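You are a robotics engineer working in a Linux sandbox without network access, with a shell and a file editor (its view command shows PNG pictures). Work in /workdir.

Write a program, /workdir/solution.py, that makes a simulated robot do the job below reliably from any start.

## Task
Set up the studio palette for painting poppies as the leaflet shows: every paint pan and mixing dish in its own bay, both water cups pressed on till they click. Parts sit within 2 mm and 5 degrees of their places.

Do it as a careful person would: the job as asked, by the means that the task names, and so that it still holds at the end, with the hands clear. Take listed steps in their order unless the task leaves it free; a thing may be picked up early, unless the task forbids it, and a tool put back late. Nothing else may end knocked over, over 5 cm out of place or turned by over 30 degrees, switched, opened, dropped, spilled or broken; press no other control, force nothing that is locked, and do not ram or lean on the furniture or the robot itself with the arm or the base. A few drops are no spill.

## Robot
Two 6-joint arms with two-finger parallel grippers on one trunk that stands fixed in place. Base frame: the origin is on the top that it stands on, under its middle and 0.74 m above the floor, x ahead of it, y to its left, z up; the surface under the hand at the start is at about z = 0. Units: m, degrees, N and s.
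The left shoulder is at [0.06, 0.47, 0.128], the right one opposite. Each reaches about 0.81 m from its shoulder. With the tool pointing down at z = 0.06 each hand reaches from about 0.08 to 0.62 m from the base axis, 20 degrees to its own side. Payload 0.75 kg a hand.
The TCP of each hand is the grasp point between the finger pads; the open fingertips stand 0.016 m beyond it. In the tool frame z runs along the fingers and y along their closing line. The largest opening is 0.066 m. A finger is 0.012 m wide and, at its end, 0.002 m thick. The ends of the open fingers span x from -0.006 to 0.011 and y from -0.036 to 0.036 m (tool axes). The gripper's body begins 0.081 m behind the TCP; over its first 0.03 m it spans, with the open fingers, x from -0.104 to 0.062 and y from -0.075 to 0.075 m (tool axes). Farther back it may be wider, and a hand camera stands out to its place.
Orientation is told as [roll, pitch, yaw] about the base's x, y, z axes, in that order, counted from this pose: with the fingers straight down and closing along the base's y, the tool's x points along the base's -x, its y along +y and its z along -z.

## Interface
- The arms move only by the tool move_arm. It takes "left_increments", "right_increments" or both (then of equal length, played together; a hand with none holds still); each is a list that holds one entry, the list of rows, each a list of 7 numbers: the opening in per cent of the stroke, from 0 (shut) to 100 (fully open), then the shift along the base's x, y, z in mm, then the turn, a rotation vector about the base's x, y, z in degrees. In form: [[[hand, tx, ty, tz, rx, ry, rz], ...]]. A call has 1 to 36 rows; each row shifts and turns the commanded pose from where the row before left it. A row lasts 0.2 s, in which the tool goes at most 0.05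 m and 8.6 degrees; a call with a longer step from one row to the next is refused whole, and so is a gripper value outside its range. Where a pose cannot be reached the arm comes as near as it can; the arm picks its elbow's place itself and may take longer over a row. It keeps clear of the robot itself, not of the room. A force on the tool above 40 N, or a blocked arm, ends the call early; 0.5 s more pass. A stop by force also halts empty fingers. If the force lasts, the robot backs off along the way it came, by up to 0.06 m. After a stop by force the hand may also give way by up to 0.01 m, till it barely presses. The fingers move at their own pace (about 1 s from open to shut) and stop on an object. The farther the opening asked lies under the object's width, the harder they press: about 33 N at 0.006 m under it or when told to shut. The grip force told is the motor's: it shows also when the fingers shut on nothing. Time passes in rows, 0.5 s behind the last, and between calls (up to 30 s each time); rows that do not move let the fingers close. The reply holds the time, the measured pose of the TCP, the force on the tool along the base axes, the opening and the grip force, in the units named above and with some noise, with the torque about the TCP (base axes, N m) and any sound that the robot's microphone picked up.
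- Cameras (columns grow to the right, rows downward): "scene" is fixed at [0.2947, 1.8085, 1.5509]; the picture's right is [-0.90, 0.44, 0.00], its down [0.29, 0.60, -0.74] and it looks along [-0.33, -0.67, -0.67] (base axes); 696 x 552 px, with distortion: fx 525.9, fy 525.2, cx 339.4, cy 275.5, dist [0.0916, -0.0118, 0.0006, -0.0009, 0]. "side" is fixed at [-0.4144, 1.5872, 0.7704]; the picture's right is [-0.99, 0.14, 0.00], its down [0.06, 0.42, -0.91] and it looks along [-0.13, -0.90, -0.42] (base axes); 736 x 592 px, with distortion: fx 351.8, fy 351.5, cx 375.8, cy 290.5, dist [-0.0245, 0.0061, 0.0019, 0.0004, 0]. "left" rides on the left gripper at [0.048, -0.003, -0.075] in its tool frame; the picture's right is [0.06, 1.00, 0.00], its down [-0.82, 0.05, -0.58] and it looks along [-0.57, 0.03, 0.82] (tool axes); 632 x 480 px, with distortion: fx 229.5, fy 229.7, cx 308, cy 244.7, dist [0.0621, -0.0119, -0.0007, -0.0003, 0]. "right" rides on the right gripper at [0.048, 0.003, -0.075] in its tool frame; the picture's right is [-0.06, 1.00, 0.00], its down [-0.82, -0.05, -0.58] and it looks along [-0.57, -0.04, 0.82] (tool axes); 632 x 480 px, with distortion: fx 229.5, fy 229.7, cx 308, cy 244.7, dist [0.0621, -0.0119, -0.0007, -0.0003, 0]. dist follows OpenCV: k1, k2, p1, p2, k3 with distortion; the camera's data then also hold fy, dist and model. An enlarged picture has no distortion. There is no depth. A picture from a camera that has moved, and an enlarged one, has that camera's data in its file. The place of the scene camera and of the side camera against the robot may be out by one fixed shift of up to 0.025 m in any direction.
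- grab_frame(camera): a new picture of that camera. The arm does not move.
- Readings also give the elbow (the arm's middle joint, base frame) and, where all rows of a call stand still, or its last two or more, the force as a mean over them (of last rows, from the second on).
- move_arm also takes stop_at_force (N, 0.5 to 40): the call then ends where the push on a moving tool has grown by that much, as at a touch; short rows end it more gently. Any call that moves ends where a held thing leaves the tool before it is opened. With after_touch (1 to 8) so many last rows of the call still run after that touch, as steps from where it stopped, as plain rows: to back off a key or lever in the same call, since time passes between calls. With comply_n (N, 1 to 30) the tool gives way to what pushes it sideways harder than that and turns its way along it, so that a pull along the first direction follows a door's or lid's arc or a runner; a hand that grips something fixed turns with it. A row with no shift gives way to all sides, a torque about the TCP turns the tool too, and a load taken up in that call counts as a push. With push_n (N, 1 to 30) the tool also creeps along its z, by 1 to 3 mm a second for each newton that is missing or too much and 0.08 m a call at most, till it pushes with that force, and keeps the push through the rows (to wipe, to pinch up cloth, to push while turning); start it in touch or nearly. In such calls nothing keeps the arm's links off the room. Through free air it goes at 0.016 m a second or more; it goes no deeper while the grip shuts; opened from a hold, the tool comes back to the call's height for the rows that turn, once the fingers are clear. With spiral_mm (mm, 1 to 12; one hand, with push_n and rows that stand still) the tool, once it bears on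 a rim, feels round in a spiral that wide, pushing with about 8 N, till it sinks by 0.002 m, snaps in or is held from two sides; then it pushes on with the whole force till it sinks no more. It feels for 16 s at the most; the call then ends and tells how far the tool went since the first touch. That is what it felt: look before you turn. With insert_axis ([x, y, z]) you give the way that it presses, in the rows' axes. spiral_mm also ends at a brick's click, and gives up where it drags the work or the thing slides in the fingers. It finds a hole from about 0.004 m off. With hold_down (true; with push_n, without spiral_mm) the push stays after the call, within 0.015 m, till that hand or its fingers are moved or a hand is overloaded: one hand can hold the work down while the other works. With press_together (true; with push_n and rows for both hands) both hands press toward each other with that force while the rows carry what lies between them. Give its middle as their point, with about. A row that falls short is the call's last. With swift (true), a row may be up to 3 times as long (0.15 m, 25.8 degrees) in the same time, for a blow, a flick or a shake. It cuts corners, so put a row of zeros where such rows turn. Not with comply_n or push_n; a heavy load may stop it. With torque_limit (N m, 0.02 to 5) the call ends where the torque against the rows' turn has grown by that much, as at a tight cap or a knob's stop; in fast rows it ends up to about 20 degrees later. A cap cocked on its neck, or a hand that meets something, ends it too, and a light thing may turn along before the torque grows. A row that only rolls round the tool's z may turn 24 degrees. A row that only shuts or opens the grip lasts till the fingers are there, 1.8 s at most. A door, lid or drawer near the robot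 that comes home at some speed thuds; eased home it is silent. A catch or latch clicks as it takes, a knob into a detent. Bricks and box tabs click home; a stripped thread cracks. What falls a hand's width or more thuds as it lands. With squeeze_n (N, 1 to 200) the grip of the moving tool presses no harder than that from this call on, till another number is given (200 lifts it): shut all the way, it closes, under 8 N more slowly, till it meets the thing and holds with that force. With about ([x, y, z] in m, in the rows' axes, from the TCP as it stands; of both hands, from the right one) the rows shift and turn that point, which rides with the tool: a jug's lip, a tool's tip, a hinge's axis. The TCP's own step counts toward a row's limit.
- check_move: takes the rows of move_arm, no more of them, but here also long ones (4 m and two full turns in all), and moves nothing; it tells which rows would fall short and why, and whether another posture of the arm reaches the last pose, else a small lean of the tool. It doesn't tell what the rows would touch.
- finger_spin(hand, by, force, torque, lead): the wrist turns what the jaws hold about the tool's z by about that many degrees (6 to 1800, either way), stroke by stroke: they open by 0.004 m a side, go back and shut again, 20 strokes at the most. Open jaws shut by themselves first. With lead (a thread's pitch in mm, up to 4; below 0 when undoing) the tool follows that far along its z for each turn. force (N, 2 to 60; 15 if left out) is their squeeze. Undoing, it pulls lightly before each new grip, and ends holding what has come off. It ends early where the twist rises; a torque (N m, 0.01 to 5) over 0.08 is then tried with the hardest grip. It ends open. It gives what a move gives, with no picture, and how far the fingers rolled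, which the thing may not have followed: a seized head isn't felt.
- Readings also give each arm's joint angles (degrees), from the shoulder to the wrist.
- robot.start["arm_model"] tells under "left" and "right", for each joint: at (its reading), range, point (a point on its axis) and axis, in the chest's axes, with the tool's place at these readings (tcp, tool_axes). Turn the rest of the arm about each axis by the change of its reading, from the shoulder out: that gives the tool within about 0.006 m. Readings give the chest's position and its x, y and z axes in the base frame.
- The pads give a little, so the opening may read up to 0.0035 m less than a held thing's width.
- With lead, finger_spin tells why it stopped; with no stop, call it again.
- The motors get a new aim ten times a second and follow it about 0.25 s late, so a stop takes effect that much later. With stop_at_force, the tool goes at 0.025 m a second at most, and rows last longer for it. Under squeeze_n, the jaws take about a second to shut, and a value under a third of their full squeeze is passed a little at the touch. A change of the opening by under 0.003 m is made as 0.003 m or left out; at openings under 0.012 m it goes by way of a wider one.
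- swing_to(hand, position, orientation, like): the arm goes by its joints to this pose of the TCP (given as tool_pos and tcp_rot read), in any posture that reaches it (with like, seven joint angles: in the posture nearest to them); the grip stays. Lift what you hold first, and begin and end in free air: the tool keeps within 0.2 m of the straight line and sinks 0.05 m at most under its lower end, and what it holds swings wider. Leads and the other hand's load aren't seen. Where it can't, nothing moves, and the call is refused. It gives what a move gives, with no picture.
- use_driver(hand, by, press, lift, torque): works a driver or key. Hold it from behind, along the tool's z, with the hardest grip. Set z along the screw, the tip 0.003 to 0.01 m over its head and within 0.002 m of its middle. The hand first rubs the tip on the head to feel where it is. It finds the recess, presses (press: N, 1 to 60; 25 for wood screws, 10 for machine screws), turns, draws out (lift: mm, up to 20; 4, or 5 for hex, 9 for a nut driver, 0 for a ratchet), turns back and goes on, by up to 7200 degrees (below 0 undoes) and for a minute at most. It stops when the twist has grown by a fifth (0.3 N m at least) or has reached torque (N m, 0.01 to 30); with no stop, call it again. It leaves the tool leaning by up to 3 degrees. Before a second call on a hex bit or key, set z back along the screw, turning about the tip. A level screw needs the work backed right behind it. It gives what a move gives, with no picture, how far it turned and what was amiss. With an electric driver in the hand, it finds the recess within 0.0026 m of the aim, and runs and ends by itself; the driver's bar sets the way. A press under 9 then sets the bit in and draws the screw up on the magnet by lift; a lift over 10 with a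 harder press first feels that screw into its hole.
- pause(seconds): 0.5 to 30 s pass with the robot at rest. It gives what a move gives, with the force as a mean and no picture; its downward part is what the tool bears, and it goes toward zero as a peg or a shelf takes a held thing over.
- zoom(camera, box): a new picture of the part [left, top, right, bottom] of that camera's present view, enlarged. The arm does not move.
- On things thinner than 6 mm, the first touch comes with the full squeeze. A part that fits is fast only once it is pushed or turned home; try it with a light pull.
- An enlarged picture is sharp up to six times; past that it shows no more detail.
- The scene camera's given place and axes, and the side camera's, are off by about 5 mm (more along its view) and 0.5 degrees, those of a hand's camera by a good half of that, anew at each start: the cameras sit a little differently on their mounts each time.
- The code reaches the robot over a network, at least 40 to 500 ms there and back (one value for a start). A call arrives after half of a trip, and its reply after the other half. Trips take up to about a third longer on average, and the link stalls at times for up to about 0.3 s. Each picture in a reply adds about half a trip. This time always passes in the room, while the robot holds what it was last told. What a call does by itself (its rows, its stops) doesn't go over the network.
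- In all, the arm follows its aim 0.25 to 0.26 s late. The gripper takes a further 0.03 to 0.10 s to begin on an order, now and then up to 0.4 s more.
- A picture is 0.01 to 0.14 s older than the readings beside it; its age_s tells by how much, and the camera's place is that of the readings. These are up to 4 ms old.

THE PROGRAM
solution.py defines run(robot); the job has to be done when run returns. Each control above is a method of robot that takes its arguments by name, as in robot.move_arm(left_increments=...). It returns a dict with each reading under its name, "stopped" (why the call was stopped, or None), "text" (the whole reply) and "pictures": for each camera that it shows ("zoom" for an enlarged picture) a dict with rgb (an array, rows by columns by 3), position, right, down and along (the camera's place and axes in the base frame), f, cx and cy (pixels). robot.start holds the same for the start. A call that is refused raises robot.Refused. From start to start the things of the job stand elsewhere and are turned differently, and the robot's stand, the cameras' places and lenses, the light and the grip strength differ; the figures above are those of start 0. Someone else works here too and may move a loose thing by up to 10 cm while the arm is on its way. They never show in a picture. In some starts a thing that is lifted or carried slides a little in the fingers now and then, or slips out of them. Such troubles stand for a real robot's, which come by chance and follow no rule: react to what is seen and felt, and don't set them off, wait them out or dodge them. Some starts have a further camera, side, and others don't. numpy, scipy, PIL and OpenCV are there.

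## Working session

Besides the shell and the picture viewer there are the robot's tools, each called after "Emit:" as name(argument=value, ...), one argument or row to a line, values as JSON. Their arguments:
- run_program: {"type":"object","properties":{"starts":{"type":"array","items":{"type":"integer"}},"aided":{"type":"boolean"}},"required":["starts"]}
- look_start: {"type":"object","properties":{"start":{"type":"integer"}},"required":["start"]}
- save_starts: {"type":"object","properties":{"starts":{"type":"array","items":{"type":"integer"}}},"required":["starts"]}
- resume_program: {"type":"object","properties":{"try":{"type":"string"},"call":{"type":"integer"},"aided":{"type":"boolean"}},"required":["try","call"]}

Start 0 reads:
t: 0.0
left_tool_pos: [0.3323, 0.1169, 0.2112]
left_tcp_rot: [0.7, 0.6, -0.3]
left_force: [-0.8, -0.6, 0.5]
left_wrist_torque: [0.07, 0.06, 0.03]
left_gripper_width: 0.066
left_grasp_force: 0.1
left_joint angles: [52.3, 18.1, 0.0, 68.9, 0.1, 94.0, 51.9]
left_elbow: [0.152, 0.352, 0.3949]
right_tool_pos: [0.3174, -0.1548, 0.2407]
right_tcp_rot: [-0.6, 0.5, 0.2]
right_force: [0.2, -0.4, 0.4]
right_wrist_torque: [-0.01, -0.04, 0.0]
right_gripper_width: 0.066
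right_grasp_force: 0.2
right_joint angles: [50.8, 10.1, 0.0, 74.7, 0.0, 96.0, 50.5]
right_elbow: [0.13, -0.384, 0.4131]
chest position: [-0.0001, 0.0002, 0.1278]
chest axes: [[1.0, -0.0002, 0.0], [0.0002, 1.0, 0.0], [0.0, 0.0, 1.0]]
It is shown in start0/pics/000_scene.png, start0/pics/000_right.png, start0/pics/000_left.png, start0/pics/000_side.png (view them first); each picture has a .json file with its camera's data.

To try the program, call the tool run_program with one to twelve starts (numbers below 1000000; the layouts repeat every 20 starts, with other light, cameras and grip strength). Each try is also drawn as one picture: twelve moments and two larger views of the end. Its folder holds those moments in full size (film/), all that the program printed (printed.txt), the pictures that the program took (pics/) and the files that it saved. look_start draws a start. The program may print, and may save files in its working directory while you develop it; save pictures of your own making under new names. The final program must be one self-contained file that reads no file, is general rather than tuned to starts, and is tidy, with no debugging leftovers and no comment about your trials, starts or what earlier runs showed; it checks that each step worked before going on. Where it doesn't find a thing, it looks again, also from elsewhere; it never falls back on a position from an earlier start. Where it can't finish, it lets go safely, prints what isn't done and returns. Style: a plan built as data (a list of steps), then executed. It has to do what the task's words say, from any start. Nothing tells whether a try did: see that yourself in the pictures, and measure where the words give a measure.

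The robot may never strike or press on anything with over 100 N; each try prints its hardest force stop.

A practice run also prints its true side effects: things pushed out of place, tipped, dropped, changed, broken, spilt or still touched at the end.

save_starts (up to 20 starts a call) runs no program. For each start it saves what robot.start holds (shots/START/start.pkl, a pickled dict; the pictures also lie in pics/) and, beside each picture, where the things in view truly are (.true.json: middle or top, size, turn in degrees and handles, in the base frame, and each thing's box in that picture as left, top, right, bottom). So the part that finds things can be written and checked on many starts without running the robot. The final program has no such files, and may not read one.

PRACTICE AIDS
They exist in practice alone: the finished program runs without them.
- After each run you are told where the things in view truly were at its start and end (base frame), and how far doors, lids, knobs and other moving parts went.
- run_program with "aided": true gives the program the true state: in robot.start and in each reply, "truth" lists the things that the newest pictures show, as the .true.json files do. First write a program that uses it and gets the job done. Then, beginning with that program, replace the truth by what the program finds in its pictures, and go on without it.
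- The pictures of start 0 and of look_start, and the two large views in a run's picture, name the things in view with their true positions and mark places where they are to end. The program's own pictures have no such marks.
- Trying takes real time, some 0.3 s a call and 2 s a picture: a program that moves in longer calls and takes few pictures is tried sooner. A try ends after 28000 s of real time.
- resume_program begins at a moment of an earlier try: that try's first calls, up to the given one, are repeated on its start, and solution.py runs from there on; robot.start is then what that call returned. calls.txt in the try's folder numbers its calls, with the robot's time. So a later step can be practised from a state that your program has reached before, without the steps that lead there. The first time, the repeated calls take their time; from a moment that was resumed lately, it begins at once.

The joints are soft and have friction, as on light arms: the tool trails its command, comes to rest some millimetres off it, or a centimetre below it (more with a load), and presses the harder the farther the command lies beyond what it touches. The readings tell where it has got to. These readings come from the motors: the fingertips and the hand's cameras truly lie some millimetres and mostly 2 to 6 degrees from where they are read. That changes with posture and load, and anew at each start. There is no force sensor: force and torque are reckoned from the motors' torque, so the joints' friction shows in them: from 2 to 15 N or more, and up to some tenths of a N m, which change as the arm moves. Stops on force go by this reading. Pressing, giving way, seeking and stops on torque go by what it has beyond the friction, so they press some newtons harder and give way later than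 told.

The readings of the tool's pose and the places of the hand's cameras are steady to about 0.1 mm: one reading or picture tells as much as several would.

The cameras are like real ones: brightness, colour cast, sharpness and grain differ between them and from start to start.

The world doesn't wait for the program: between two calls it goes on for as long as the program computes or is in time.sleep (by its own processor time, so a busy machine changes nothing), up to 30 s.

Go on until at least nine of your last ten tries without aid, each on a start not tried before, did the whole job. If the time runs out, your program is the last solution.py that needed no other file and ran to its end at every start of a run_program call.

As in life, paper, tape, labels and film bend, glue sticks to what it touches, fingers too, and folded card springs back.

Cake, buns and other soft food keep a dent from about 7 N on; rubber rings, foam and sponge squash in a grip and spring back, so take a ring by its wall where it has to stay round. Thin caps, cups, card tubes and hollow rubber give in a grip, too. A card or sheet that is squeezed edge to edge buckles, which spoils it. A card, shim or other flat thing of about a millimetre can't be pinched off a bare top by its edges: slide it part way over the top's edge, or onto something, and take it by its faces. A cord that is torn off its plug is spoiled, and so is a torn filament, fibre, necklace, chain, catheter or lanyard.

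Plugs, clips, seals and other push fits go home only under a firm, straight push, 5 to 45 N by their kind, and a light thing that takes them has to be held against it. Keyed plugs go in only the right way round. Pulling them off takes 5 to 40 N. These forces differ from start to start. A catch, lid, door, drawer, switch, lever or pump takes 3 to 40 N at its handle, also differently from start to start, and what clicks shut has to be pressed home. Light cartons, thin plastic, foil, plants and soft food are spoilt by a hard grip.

```bash
cd /workdir; ls -laR . | head -60; cat start0/pics/*.json; nproc; free -g; python3 -V
```

```text
.:
total 16
drwxr-xr-x  4 agent agent 4096 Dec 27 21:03 .
drwxr-xr-x 22 root  root  4096 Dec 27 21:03 ..
drwxr-xr-x  2 agent agent 4096 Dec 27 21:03 pics
drwxr-xr-x  3 agent agent 4096 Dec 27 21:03 start0

./pics:
total 8
drwxr-xr-x 2 agent agent 4096 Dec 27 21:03 .
drwxr-xr-x 4 agent agent 4096 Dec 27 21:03 ..

./start0:
total 12
drwxr-xr-x 3 agent agent 4096 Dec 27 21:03 .
drwxr-xr-x 4 agent agent 4096 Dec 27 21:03 ..
drwxr-xr-x 2 agent agent 4096 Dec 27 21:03 pics

./start0/pics:
total 1976
drwxr-xr-x 2 agent agent   4096 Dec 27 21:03 .
drwxr-xr-x 3 agent agent   4096 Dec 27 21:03 ..
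-rw-r--r-- 1 agent agent    277 Jan  1  1970 000_left.json
-rw-r--r-- 1 agent agent 392899 Jan  1  1970 000_left.png
-rw-r--r-- 1 agent agent    279 Jan  1  1970 000_right.json
-rw-r--r-- 1 agent agent 478029 Jan  1  1970 000_right.png
-rw-r--r-- 1 agent agent    276 Jan  1  1970 000_scene.json
-rw-r--r-- 1 agent agent 603367 Jan  1  1970 000_scene.png
-rw-r--r-- 1 agent agent    274 Jan  1  1970 000_side.json
-rw-r--r-- 1 agent agent 519129 Jan  1  1970 000_side.png
{"position": [0.2853, 0.1138, 0.2878], "right": [-0.0523, 0.9986, 0.0123], "down": [0.8229, 0.0361, 0.567], "along": [0.5658, 0.0399, -0.8236], "f": 229.5, "cx": 308.0, "cy": 244.7, "fy": 229.7, "dist": [0.0621, -0.0119, -0.0007, -0.0003, 0], "model": "radial", "age_s": 0.042}{"position": [0.2711, -0.1526, 0.3157], "right": [0.0574, 0.9983, -0.0123], "down": [0.8214, -0.0403, 0.569], "along": [0.5675, -0.0428, -0.8222], "f": 229.5, "cx": 308.0, "cy": 244.7, "fy": 229.7, "dist": [0.0621, -0.0119, -0.0007, -0.0003, 0], "model": "radial", "age_s": 0.05}{"position": [0.2947, 1.8085, 1.5509], "right": [-0.899, 0.4379, 0.0], "down": [0.2927, 0.6009, -0.7438], "along": [-0.3257, -0.6687, -0.6684], "f": 525.9, "cx": 339.4, "cy": 275.5, "fy": 525.2, "dist": [0.0916, -0.0118, 0.0006, -0.0009, 0], "model": "radial", "age_s": 0.061}{"position": [-0.4144, 1.5872, 0.7704], "right": [-0.9895, 0.1442, 0.0], "down": [0.0608, 0.4176, -0.9066], "along": [-0.1307, -0.8971, -0.422], "f": 351.8, "cx": 375.8, "cy": 290.5, "fy": 351.5, "dist": [-0.0245, 0.0061, 0.0019, 0.0004, 0], "model": "radial", "age_s": 0.1}2
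               total        used        free      shared  buff/cache   available
Mem:               3           0           3           0           0           3
Swap:              0           0           0
Python 3.13.15
```

View /workdir/start0/pics/000_scene.png

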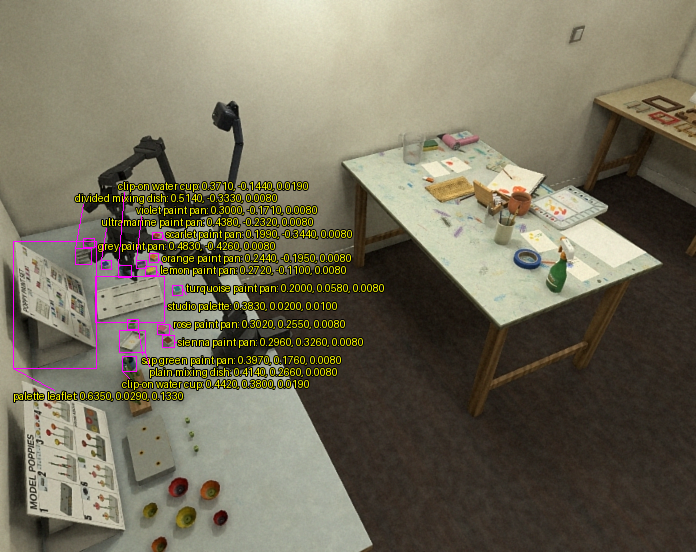

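View /workdir/start0/pics/000_right.png

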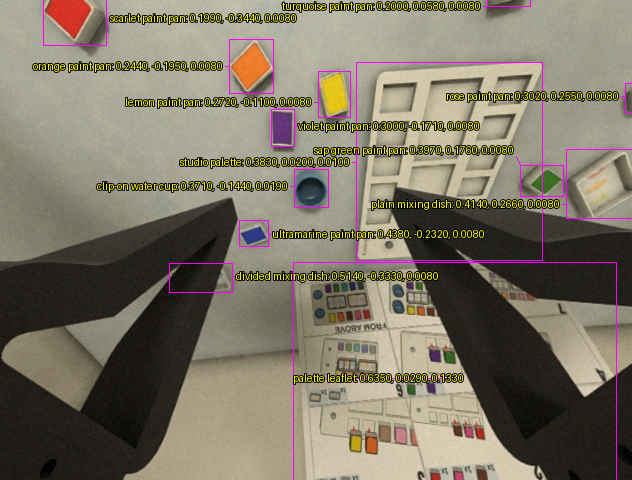

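View /workdir/start0/pics/000_left.png

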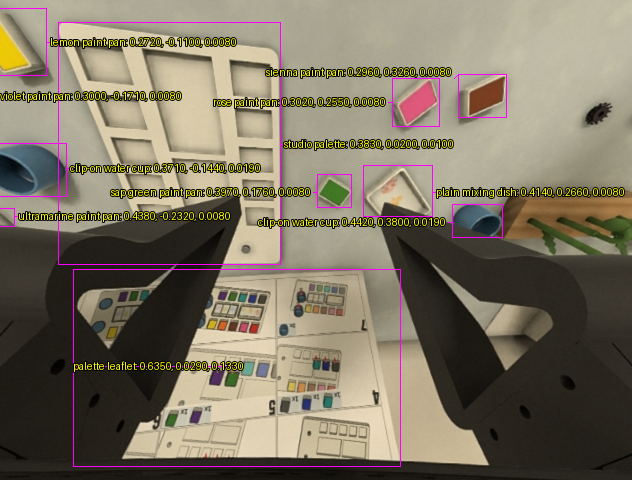

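View /workdir/start0/pics/000_side.png

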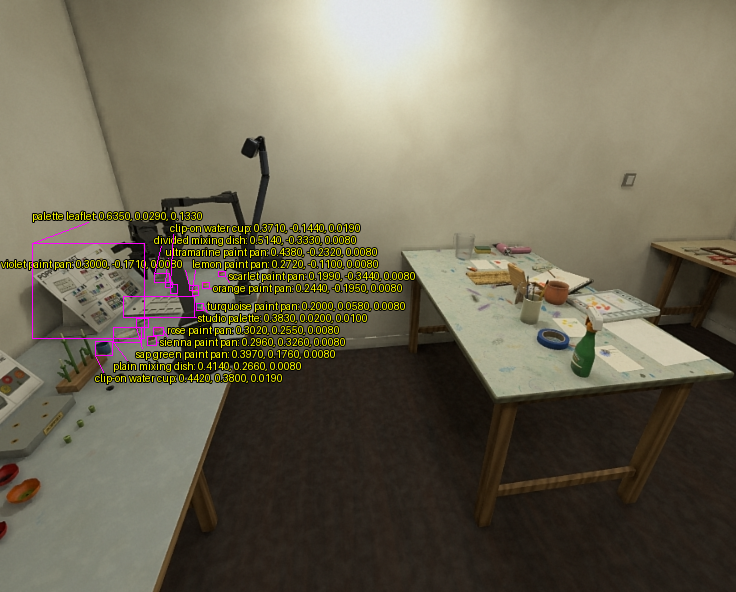

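Emit:
save_starts(
  starts=[0,1,2,3,4,5,6,7,8,9,10,11,12,13,14,15,16,17,18,19],
)

```text
shots/0: start.pkl, pics/000_scene.true.json, pics/000_right.true.json, pics/000_left.true.json, pics/000_side.true.json
shots/1: start.pkl, pics/000_scene.true.json, pics/000_right.true.json, pics/000_left.true.json, pics/000_side.true.json
shots/2: start.pkl, pics/000_scene.true.json, pics/000_right.true.json, pics/000_left.true.json, pics/000_side.true.json
shots/3: start.pkl, pics/000_scene.true.json, pics/000_right.true.json, pics/000_left.true.json, pics/000_side.true.json
shots/4: start.pkl, pics/000_scene.true.json, pics/000_right.true.json, pics/000_left.true.json, pics/000_side.true.json
shots/5: start.pkl, pics/000_scene.true.json, pics/000_right.true.json, pics/000_left.true.json, pics/000_side.true.json
shots/6: start.pkl, pics/000_scene.true.json, pics/000_right.true.json, pics/000_left.true.json, pics/000_side.true.json
shots/7: start.pkl, pics/000_scene.true.json, pics/000_right.true.json, pics/000_left.true.json, pics/000_side.true.json
shots/8: start.pkl, pics/000_scene.true.json, pics/000_right.true.json, pics/000_left.true.json, pics/000_side.true.json
shots/9: start.pkl, pics/000_scene.true.json, pics/000_right.true.json, pics/000_left.true.json, pics/000_side.true.json
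shots/10: start.pkl, pics/000_scene.true.json, pics/000_right.true.json, pics/000_left.true.json, pics/000_side.true.json
shots/11: start.pkl, pics/000_scene.true.json, pics/000_right.true.json, pics/000_left.true.json, pics/000_side.true.json
shots/12: start.pkl, pics/000_scene.true.json, pics/000_right.true.json, pics/000_left.true.json, pics/000_side.true.json
shots/13: start.pkl, pics/000_scene.true.json, pics/000_right.true.json, pics/000_left.true.json, pics/000_side.true.json
shots/14: start.pkl, pics/000_scene.true.json, pics/000_right.true.json, pics/000_left.true.json, pics/000_side.true.json
shots/15: start.pkl, pics/000_scene.true.json, pics/000_right.true.json, pics/000_left.true.json, pics/000_side.true.json
shots/16: start.pkl, pics/000_scene.true.json, pics/000_right.true.json, pics/000_left.true.json, pics/000_side.true.json
shots/17: start.pkl, pics/000_scene.true.json, pics/000_right.true.json, pics/000_left.true.json, pics/000_side.true.json
shots/18: start.pkl, pics/000_scene.true.json, pics/000_right.true.json, pics/000_left.true.json, pics/000_side.true.json
shots/19: start.pkl, pics/000_scene.true.json, pics/000_right.true.json, pics/000_left.true.json, pics/000_side.true.json
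```

```bash
cd /workdir; ls shots/0 shots/0/pics; cat shots/0/pics/000_scene.true.json; echo; python3 -c "
import pickle
d=pickle.load(open('shots/0/start.pkl','rb'))
for k,v in d.items():
    if k=='pictures':
        for c,p in v.items(): print(c,{a:(b if a!='rgb' else b.shape) for a,b in p.items()})
    else: print(k,':',v)
"; pip list 2>/dev/null
```

```text
shots/0:
pics
start.pkl

shots/0/pics:
000_left.json
000_left.png
000_left.true.json
000_right.json
000_right.png
000_right.true.json
000_scene.json
000_scene.png
000_scene.true.json
000_side.json
000_side.png
000_side.true.json
{"time_s": 0.0, "things": [{"name": "studio palette", "centre": [0.383, 0.02, 0.01], "size": [0.246, 0.176, 0.02], "yaw": -2.0, "tilt": 0, "foot_top_z": [0.0, 0.02], "box": [95, 276, 164, 322]}, {"name": "scarlet paint pan", "centre": [0.199, -0.344, 0.008], "size": [0.026, 0.036, 0.016], "yaw": -144.0, "tilt": 0, "foot_top_z": [0.0, 0.016], "box": [152, 232, 162, 239]}, {"name": "rose paint pan", "centre": [0.302, 0.255, 0.008], "size": [0.026, 0.036, 0.016], "yaw": 39.0, "tilt": 0, "foot_top_z": [0.0, 0.016], "box": [157, 324, 169, 334]}, {"name": "sienna paint pan", "centre": [0.296, 0.326, 0.008], "size": [0.026, 0.036, 0.016], "yaw": 23.0, "tilt": 0, "foot_top_z": [0.0, 0.016], "box": [162, 335, 174, 347]}, {"name": "orange paint pan", "centre": [0.244, -0.195, 0.008], "size": [0.026, 0.036, 0.016], "yaw": -149.0, "tilt": 0, "foot_top_z": [0.0, 0.016], "box": [149, 253, 158, 262]}, {"name": "lemon paint pan", "centre": [0.272, -0.11, 0.008], "size": [0.026, 0.036, 0.016], "yaw": -76.0, "tilt": 0, "foot_top_z": [0.0, 0.016], "box": [145, 266, 156, 275]}, {"name": "grey paint pan", "centre": [0.483, -0.426, 0.008], "size": [0.026, 0.036, 0.016], "yaw": -149.0, "tilt": 0, "foot_top_z":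 [0.0, 0.016], "box": [83, 238, 94, 247]}, {"name": "ultramarine paint pan", "centre": [0.438, -0.232, 0.008], "size": [0.026, 0.036, 0.016], "yaw": 16.0, "tilt": 0, "foot_top_z": [0.0, 0.016], "box": [101, 260, 111, 269]}, {"name": "turquoise paint pan", "centre": [0.2, 0.058, 0.008], "size": [0.026, 0.036, 0.016], "yaw": -175.0, "tilt": 0, "foot_top_z": [0.0, 0.016], "box": [172, 285, 182, 295]}, {"name": "sap green paint pan", "centre": [0.397, 0.176, 0.008], "size": [0.026, 0.036, 0.016], "yaw": 149.0, "tilt": 0, "foot_top_z": [0.0, 0.016], "box": [127, 319, 138, 329]}, {"name": "violet paint pan", "centre": [0.3, -0.171, 0.008], "size": [0.026, 0.036, 0.016], "yaw": 82.0, "tilt": 0, "foot_top_z": [0.0, 0.016], "box": [136, 260, 146, 268]}, {"name": "plain mixing dish", "centre": [0.414, 0.266, 0.008], "size": [0.082, 0.056, 0.016], "yaw": 44.0, "tilt": 0, "foot_top_z": [0.0, 0.016], "box": [119, 330, 145, 352]}, {"name": "divided mixing dish", "centre": [0.514, -0.333, 0.008], "size": [0.082, 0.056, 0.016], "yaw": -85.0, "tilt": 0, "foot_top_z": [0.0, 0.016], "box": [75, 248, 91, 264]}, {"name": "clip-on water cup", "centre": [0.442, 0.38, 0.019], "size": [0.042, 0.042, 0.038], "yaw": 118.0, "tilt": 0, "foot_top_z": [0.0, 0.038], "box": [122, 356, 136, 371]}, {"name": "clip-on water cup", "centre": [0.371, -0.144, 0.019], "size": [0.042, 0.042, 0.038], "yaw": 65.0, "tilt": 0, "foot_top_z": [0.0, 0.038], "box": [118, 265, 131, 277]}, {"name": "palette leaflet", "centre": [0.635, 0.029, 0.133], "size": [0.42, 0.193, 0.265], "yaw": -89.0, "tilt": 0, "foot_top_z": [0.0, 0.265], "box": [13, 241, 96, 368]}]}
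stopped : None
text : t: 0.0
left_tool_pos: [0.3323, 0.1169, 0.2112]
left_tcp_rot: [0.7, 0.6, -0.3]
left_force: [-0.8, -0.6, 0.5]
left_wrist_torque: [0.07, 0.06, 0.03]
left_gripper_width: 0.066
left_grasp_force: 0.1
left_joint angles: [52.3, 18.1, 0.0, 68.9, 0.1, 94.0, 51.9]
left_elbow: [0.152, 0.352, 0.3949]
right_tool_pos: [0.3174, -0.1548, 0.2407]
right_tcp_rot: [-0.6, 0.5, 0.2]
right_force: [0.2, -0.4, 0.4]
right_wrist_torque: [-0.01, -0.04, 0.0]
right_gripper_width: 0.066
right_grasp_force: 0.2
right_joint angles: [50.8, 10.1, 0.0, 74.7, 0.0, 96.0, 50.5]
right_elbow: [0.13, -0.384, 0.4131]
chest position: [-0.0001, 0.0002, 0.1278]
chest axes: [[1.0, -0.0002, 0.0], [0.0002, 1.0, 0.0], [0.0, 0.0, 1.0]]
t : 0.0
left_tool_pos : [0.3323, 0.1169, 0.2112]
left_tcp_rot : [0.7, 0.6, -0.3]
left_force : [-0.8, -0.6, 0.5]
left_wrist_torque : [0.07, 0.06, 0.03]
left_gripper_width : 0.066
left_grasp_force : 0.1
left_joint angles : [52.3, 18.1, 0.0, 68.9, 0.1, 94.0, 51.9]
left_elbow : [0.152, 0.352, 0.3949]
right_tool_pos : [0.3174, -0.1548, 0.2407]
right_tcp_rot : [-0.6, 0.5, 0.2]
right_force : [0.2, -0.4, 0.4]
right_wrist_torque : [-0.01, -0.04, 0.0]
right_gripper_width : 0.066
right_grasp_force : 0.2
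right_joint angles : [50.8, 10.1, 0.0, 74.7, 0.0, 96.0, 50.5]
right_elbow : [0.13, -0.384, 0.4131]
chest position : [-0.0001, 0.0002, 0.1278]
chest axes : [[1.0, -0.0002, 0.0], [0.0002, 1.0, 0.0], [0.0, 0.0, 1.0]]
scene {'position': array([0.2947, 1.8085, 1.5509]), 'right': array([-0.899 ,  0.4379,  0.    ]), 'down': array([ 0.2927,  0.6009, -0.7438]), 'along': array([-0.3257, -0.6687, -0.6684]), 'f': 525.9, 'cx': 339.4, 'cy': 275.5, 'fy': 525.2, 'dist': array([ 0.0916, -0.0118,  0.0006, -0.0009,  0.    ]), 'model': 'radial', 'age_s': 0.061, 'rgb': (552, 696, 3)}
right {'position': array([ 0.2711, -0.1526,  0.3157]), 'right': array([ 0.0574,  0.9983, -0.0123]), 'down': array([ 0.8214, -0.0403,  0.569 ]), 'along': array([ 0.5675, -0.0428, -0.8222]), 'f': 229.5, 'cx': 308.0, 'cy': 244.7, 'fy': 229.7, 'dist': array([ 0.0621, -0.0119, -0.0007, -0.0003,  0.    ]), 'model': 'radial', 'age_s': 0.05, 'rgb': (480, 632, 3)}
left {'position': array([0.2853, 0.1138, 0.2878]), 'right': array([-0.0523,  0.9986,  0.0123]), 'down': array([0.8229, 0.0361, 0.567 ]), 'along': array([ 0.5658,  0.0399, -0.8236]), 'f': 229.5, 'cx': 308.0, 'cy': 244.7, 'fy': 229.7, 'dist': array([ 0.0621, -0.0119, -0.0007, -0.0003,  0.    ]), 'model': 'radial', 'age_s': 0.042, 'rgb': (480, 632, 3)}
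side {'position': array([-0.4144,  1.5872,  0.7704]), 'right': array([-0.9895,  0.1442,  0.    ]), 'down': array([ 0.0608,  0.4176, -0.9066]), 'along': array([-0.1307, -0.8971, -0.422 ]), 'f': 351.8, 'cx': 375.8, 'cy': 290.5, 'fy': 351.5, 'dist': array([-0.0245,  0.0061,  0.0019,  0.0004,  0.    ]), 'model': 'radial', 'age_s': 0.1, 'rgb': (592, 736, 3)}
arm_model : {'left': {'at': [52.33, 18.06, 0.0, 68.89, 0.05, 93.98, 51.95], 'range': [[-175.0, 175.0], [-104.0, 70.0], [0.0, 0.0], [2.0, 178.0], [-175.0, 175.0], [-105.0, 126.0], [-175.0, 175.0]], 'point': [[0.06, 0.47, -0.048], [0.06, 0.47, 0.0], [0.06, 0.47, 0.0], [0.1514, 0.3516, 0.2668], [0.2735, 0.1935, 0.2775], [0.3345, 0.1145, 0.2828], [0.3334, 0.1158, 0.1781]], 'axis': [[0.0, 0.0, -1.0], [0.7915, 0.6112, 0.0], [0.0, 0.0, 0.0], [0.7915, 0.6112, 0.0], [-0.6103, 0.7904, -0.0533], [0.7915, 0.6111, -0.0009], [0.0106, -0.0122, 0.9999]], 'slides': [False, False, False, False, False, False, False], 'tcp': [0.3325, 0.1169, 0.0831], 'tool_axes': [[-0.9999, 0.0058, 0.0099], [0.0059, 0.9999, 0.0122], [-0.0098, 0.0122, -0.9999]]}, 'right': {'at': [50.77, 10.08, 0.0, 74.7, -0.03, 96.04, 50.5], 'range': [[-175.0, 175.0], [-104.0, 70.0], [0.0, 0.0], [2.0, 178.0], [-175.0, 175.0], [-105.0, 126.0], [-175.0, 175.0]], 'point': [[0.06, -0.47, -0.048], [0.06, -0.47, 0.0], [0.06, -0.47, 0.0], [0.1303, -0.3839, 0.285], [0.2562, -0.2296, 0.3032], [0.3192, -0.1525, 0.3123], [0.3183, -0.1537, 0.2076]], 'axis': [[0.0, 0.0, 1.0], [-0.7746, 0.6324, 0.0], [0.0, 0.0, 0.0], [-0.7746, 0.6324, 0.0], [0.6298, 0.7714, 0.0911], [-0.7746, 0.6325, -0.0005], [-0.0087, -0.0113, -0.9999]], 'slides': [False, False, False, False, False, False, False], 'tcp': [0.3176, -0.1548, 0.1126], 'tool_axes': [[-1.0, -0.0038, 0.0079], [-0.0039, 0.9999, -0.0113], [-0.0079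, -0.0113, -0.9999]]}}
```

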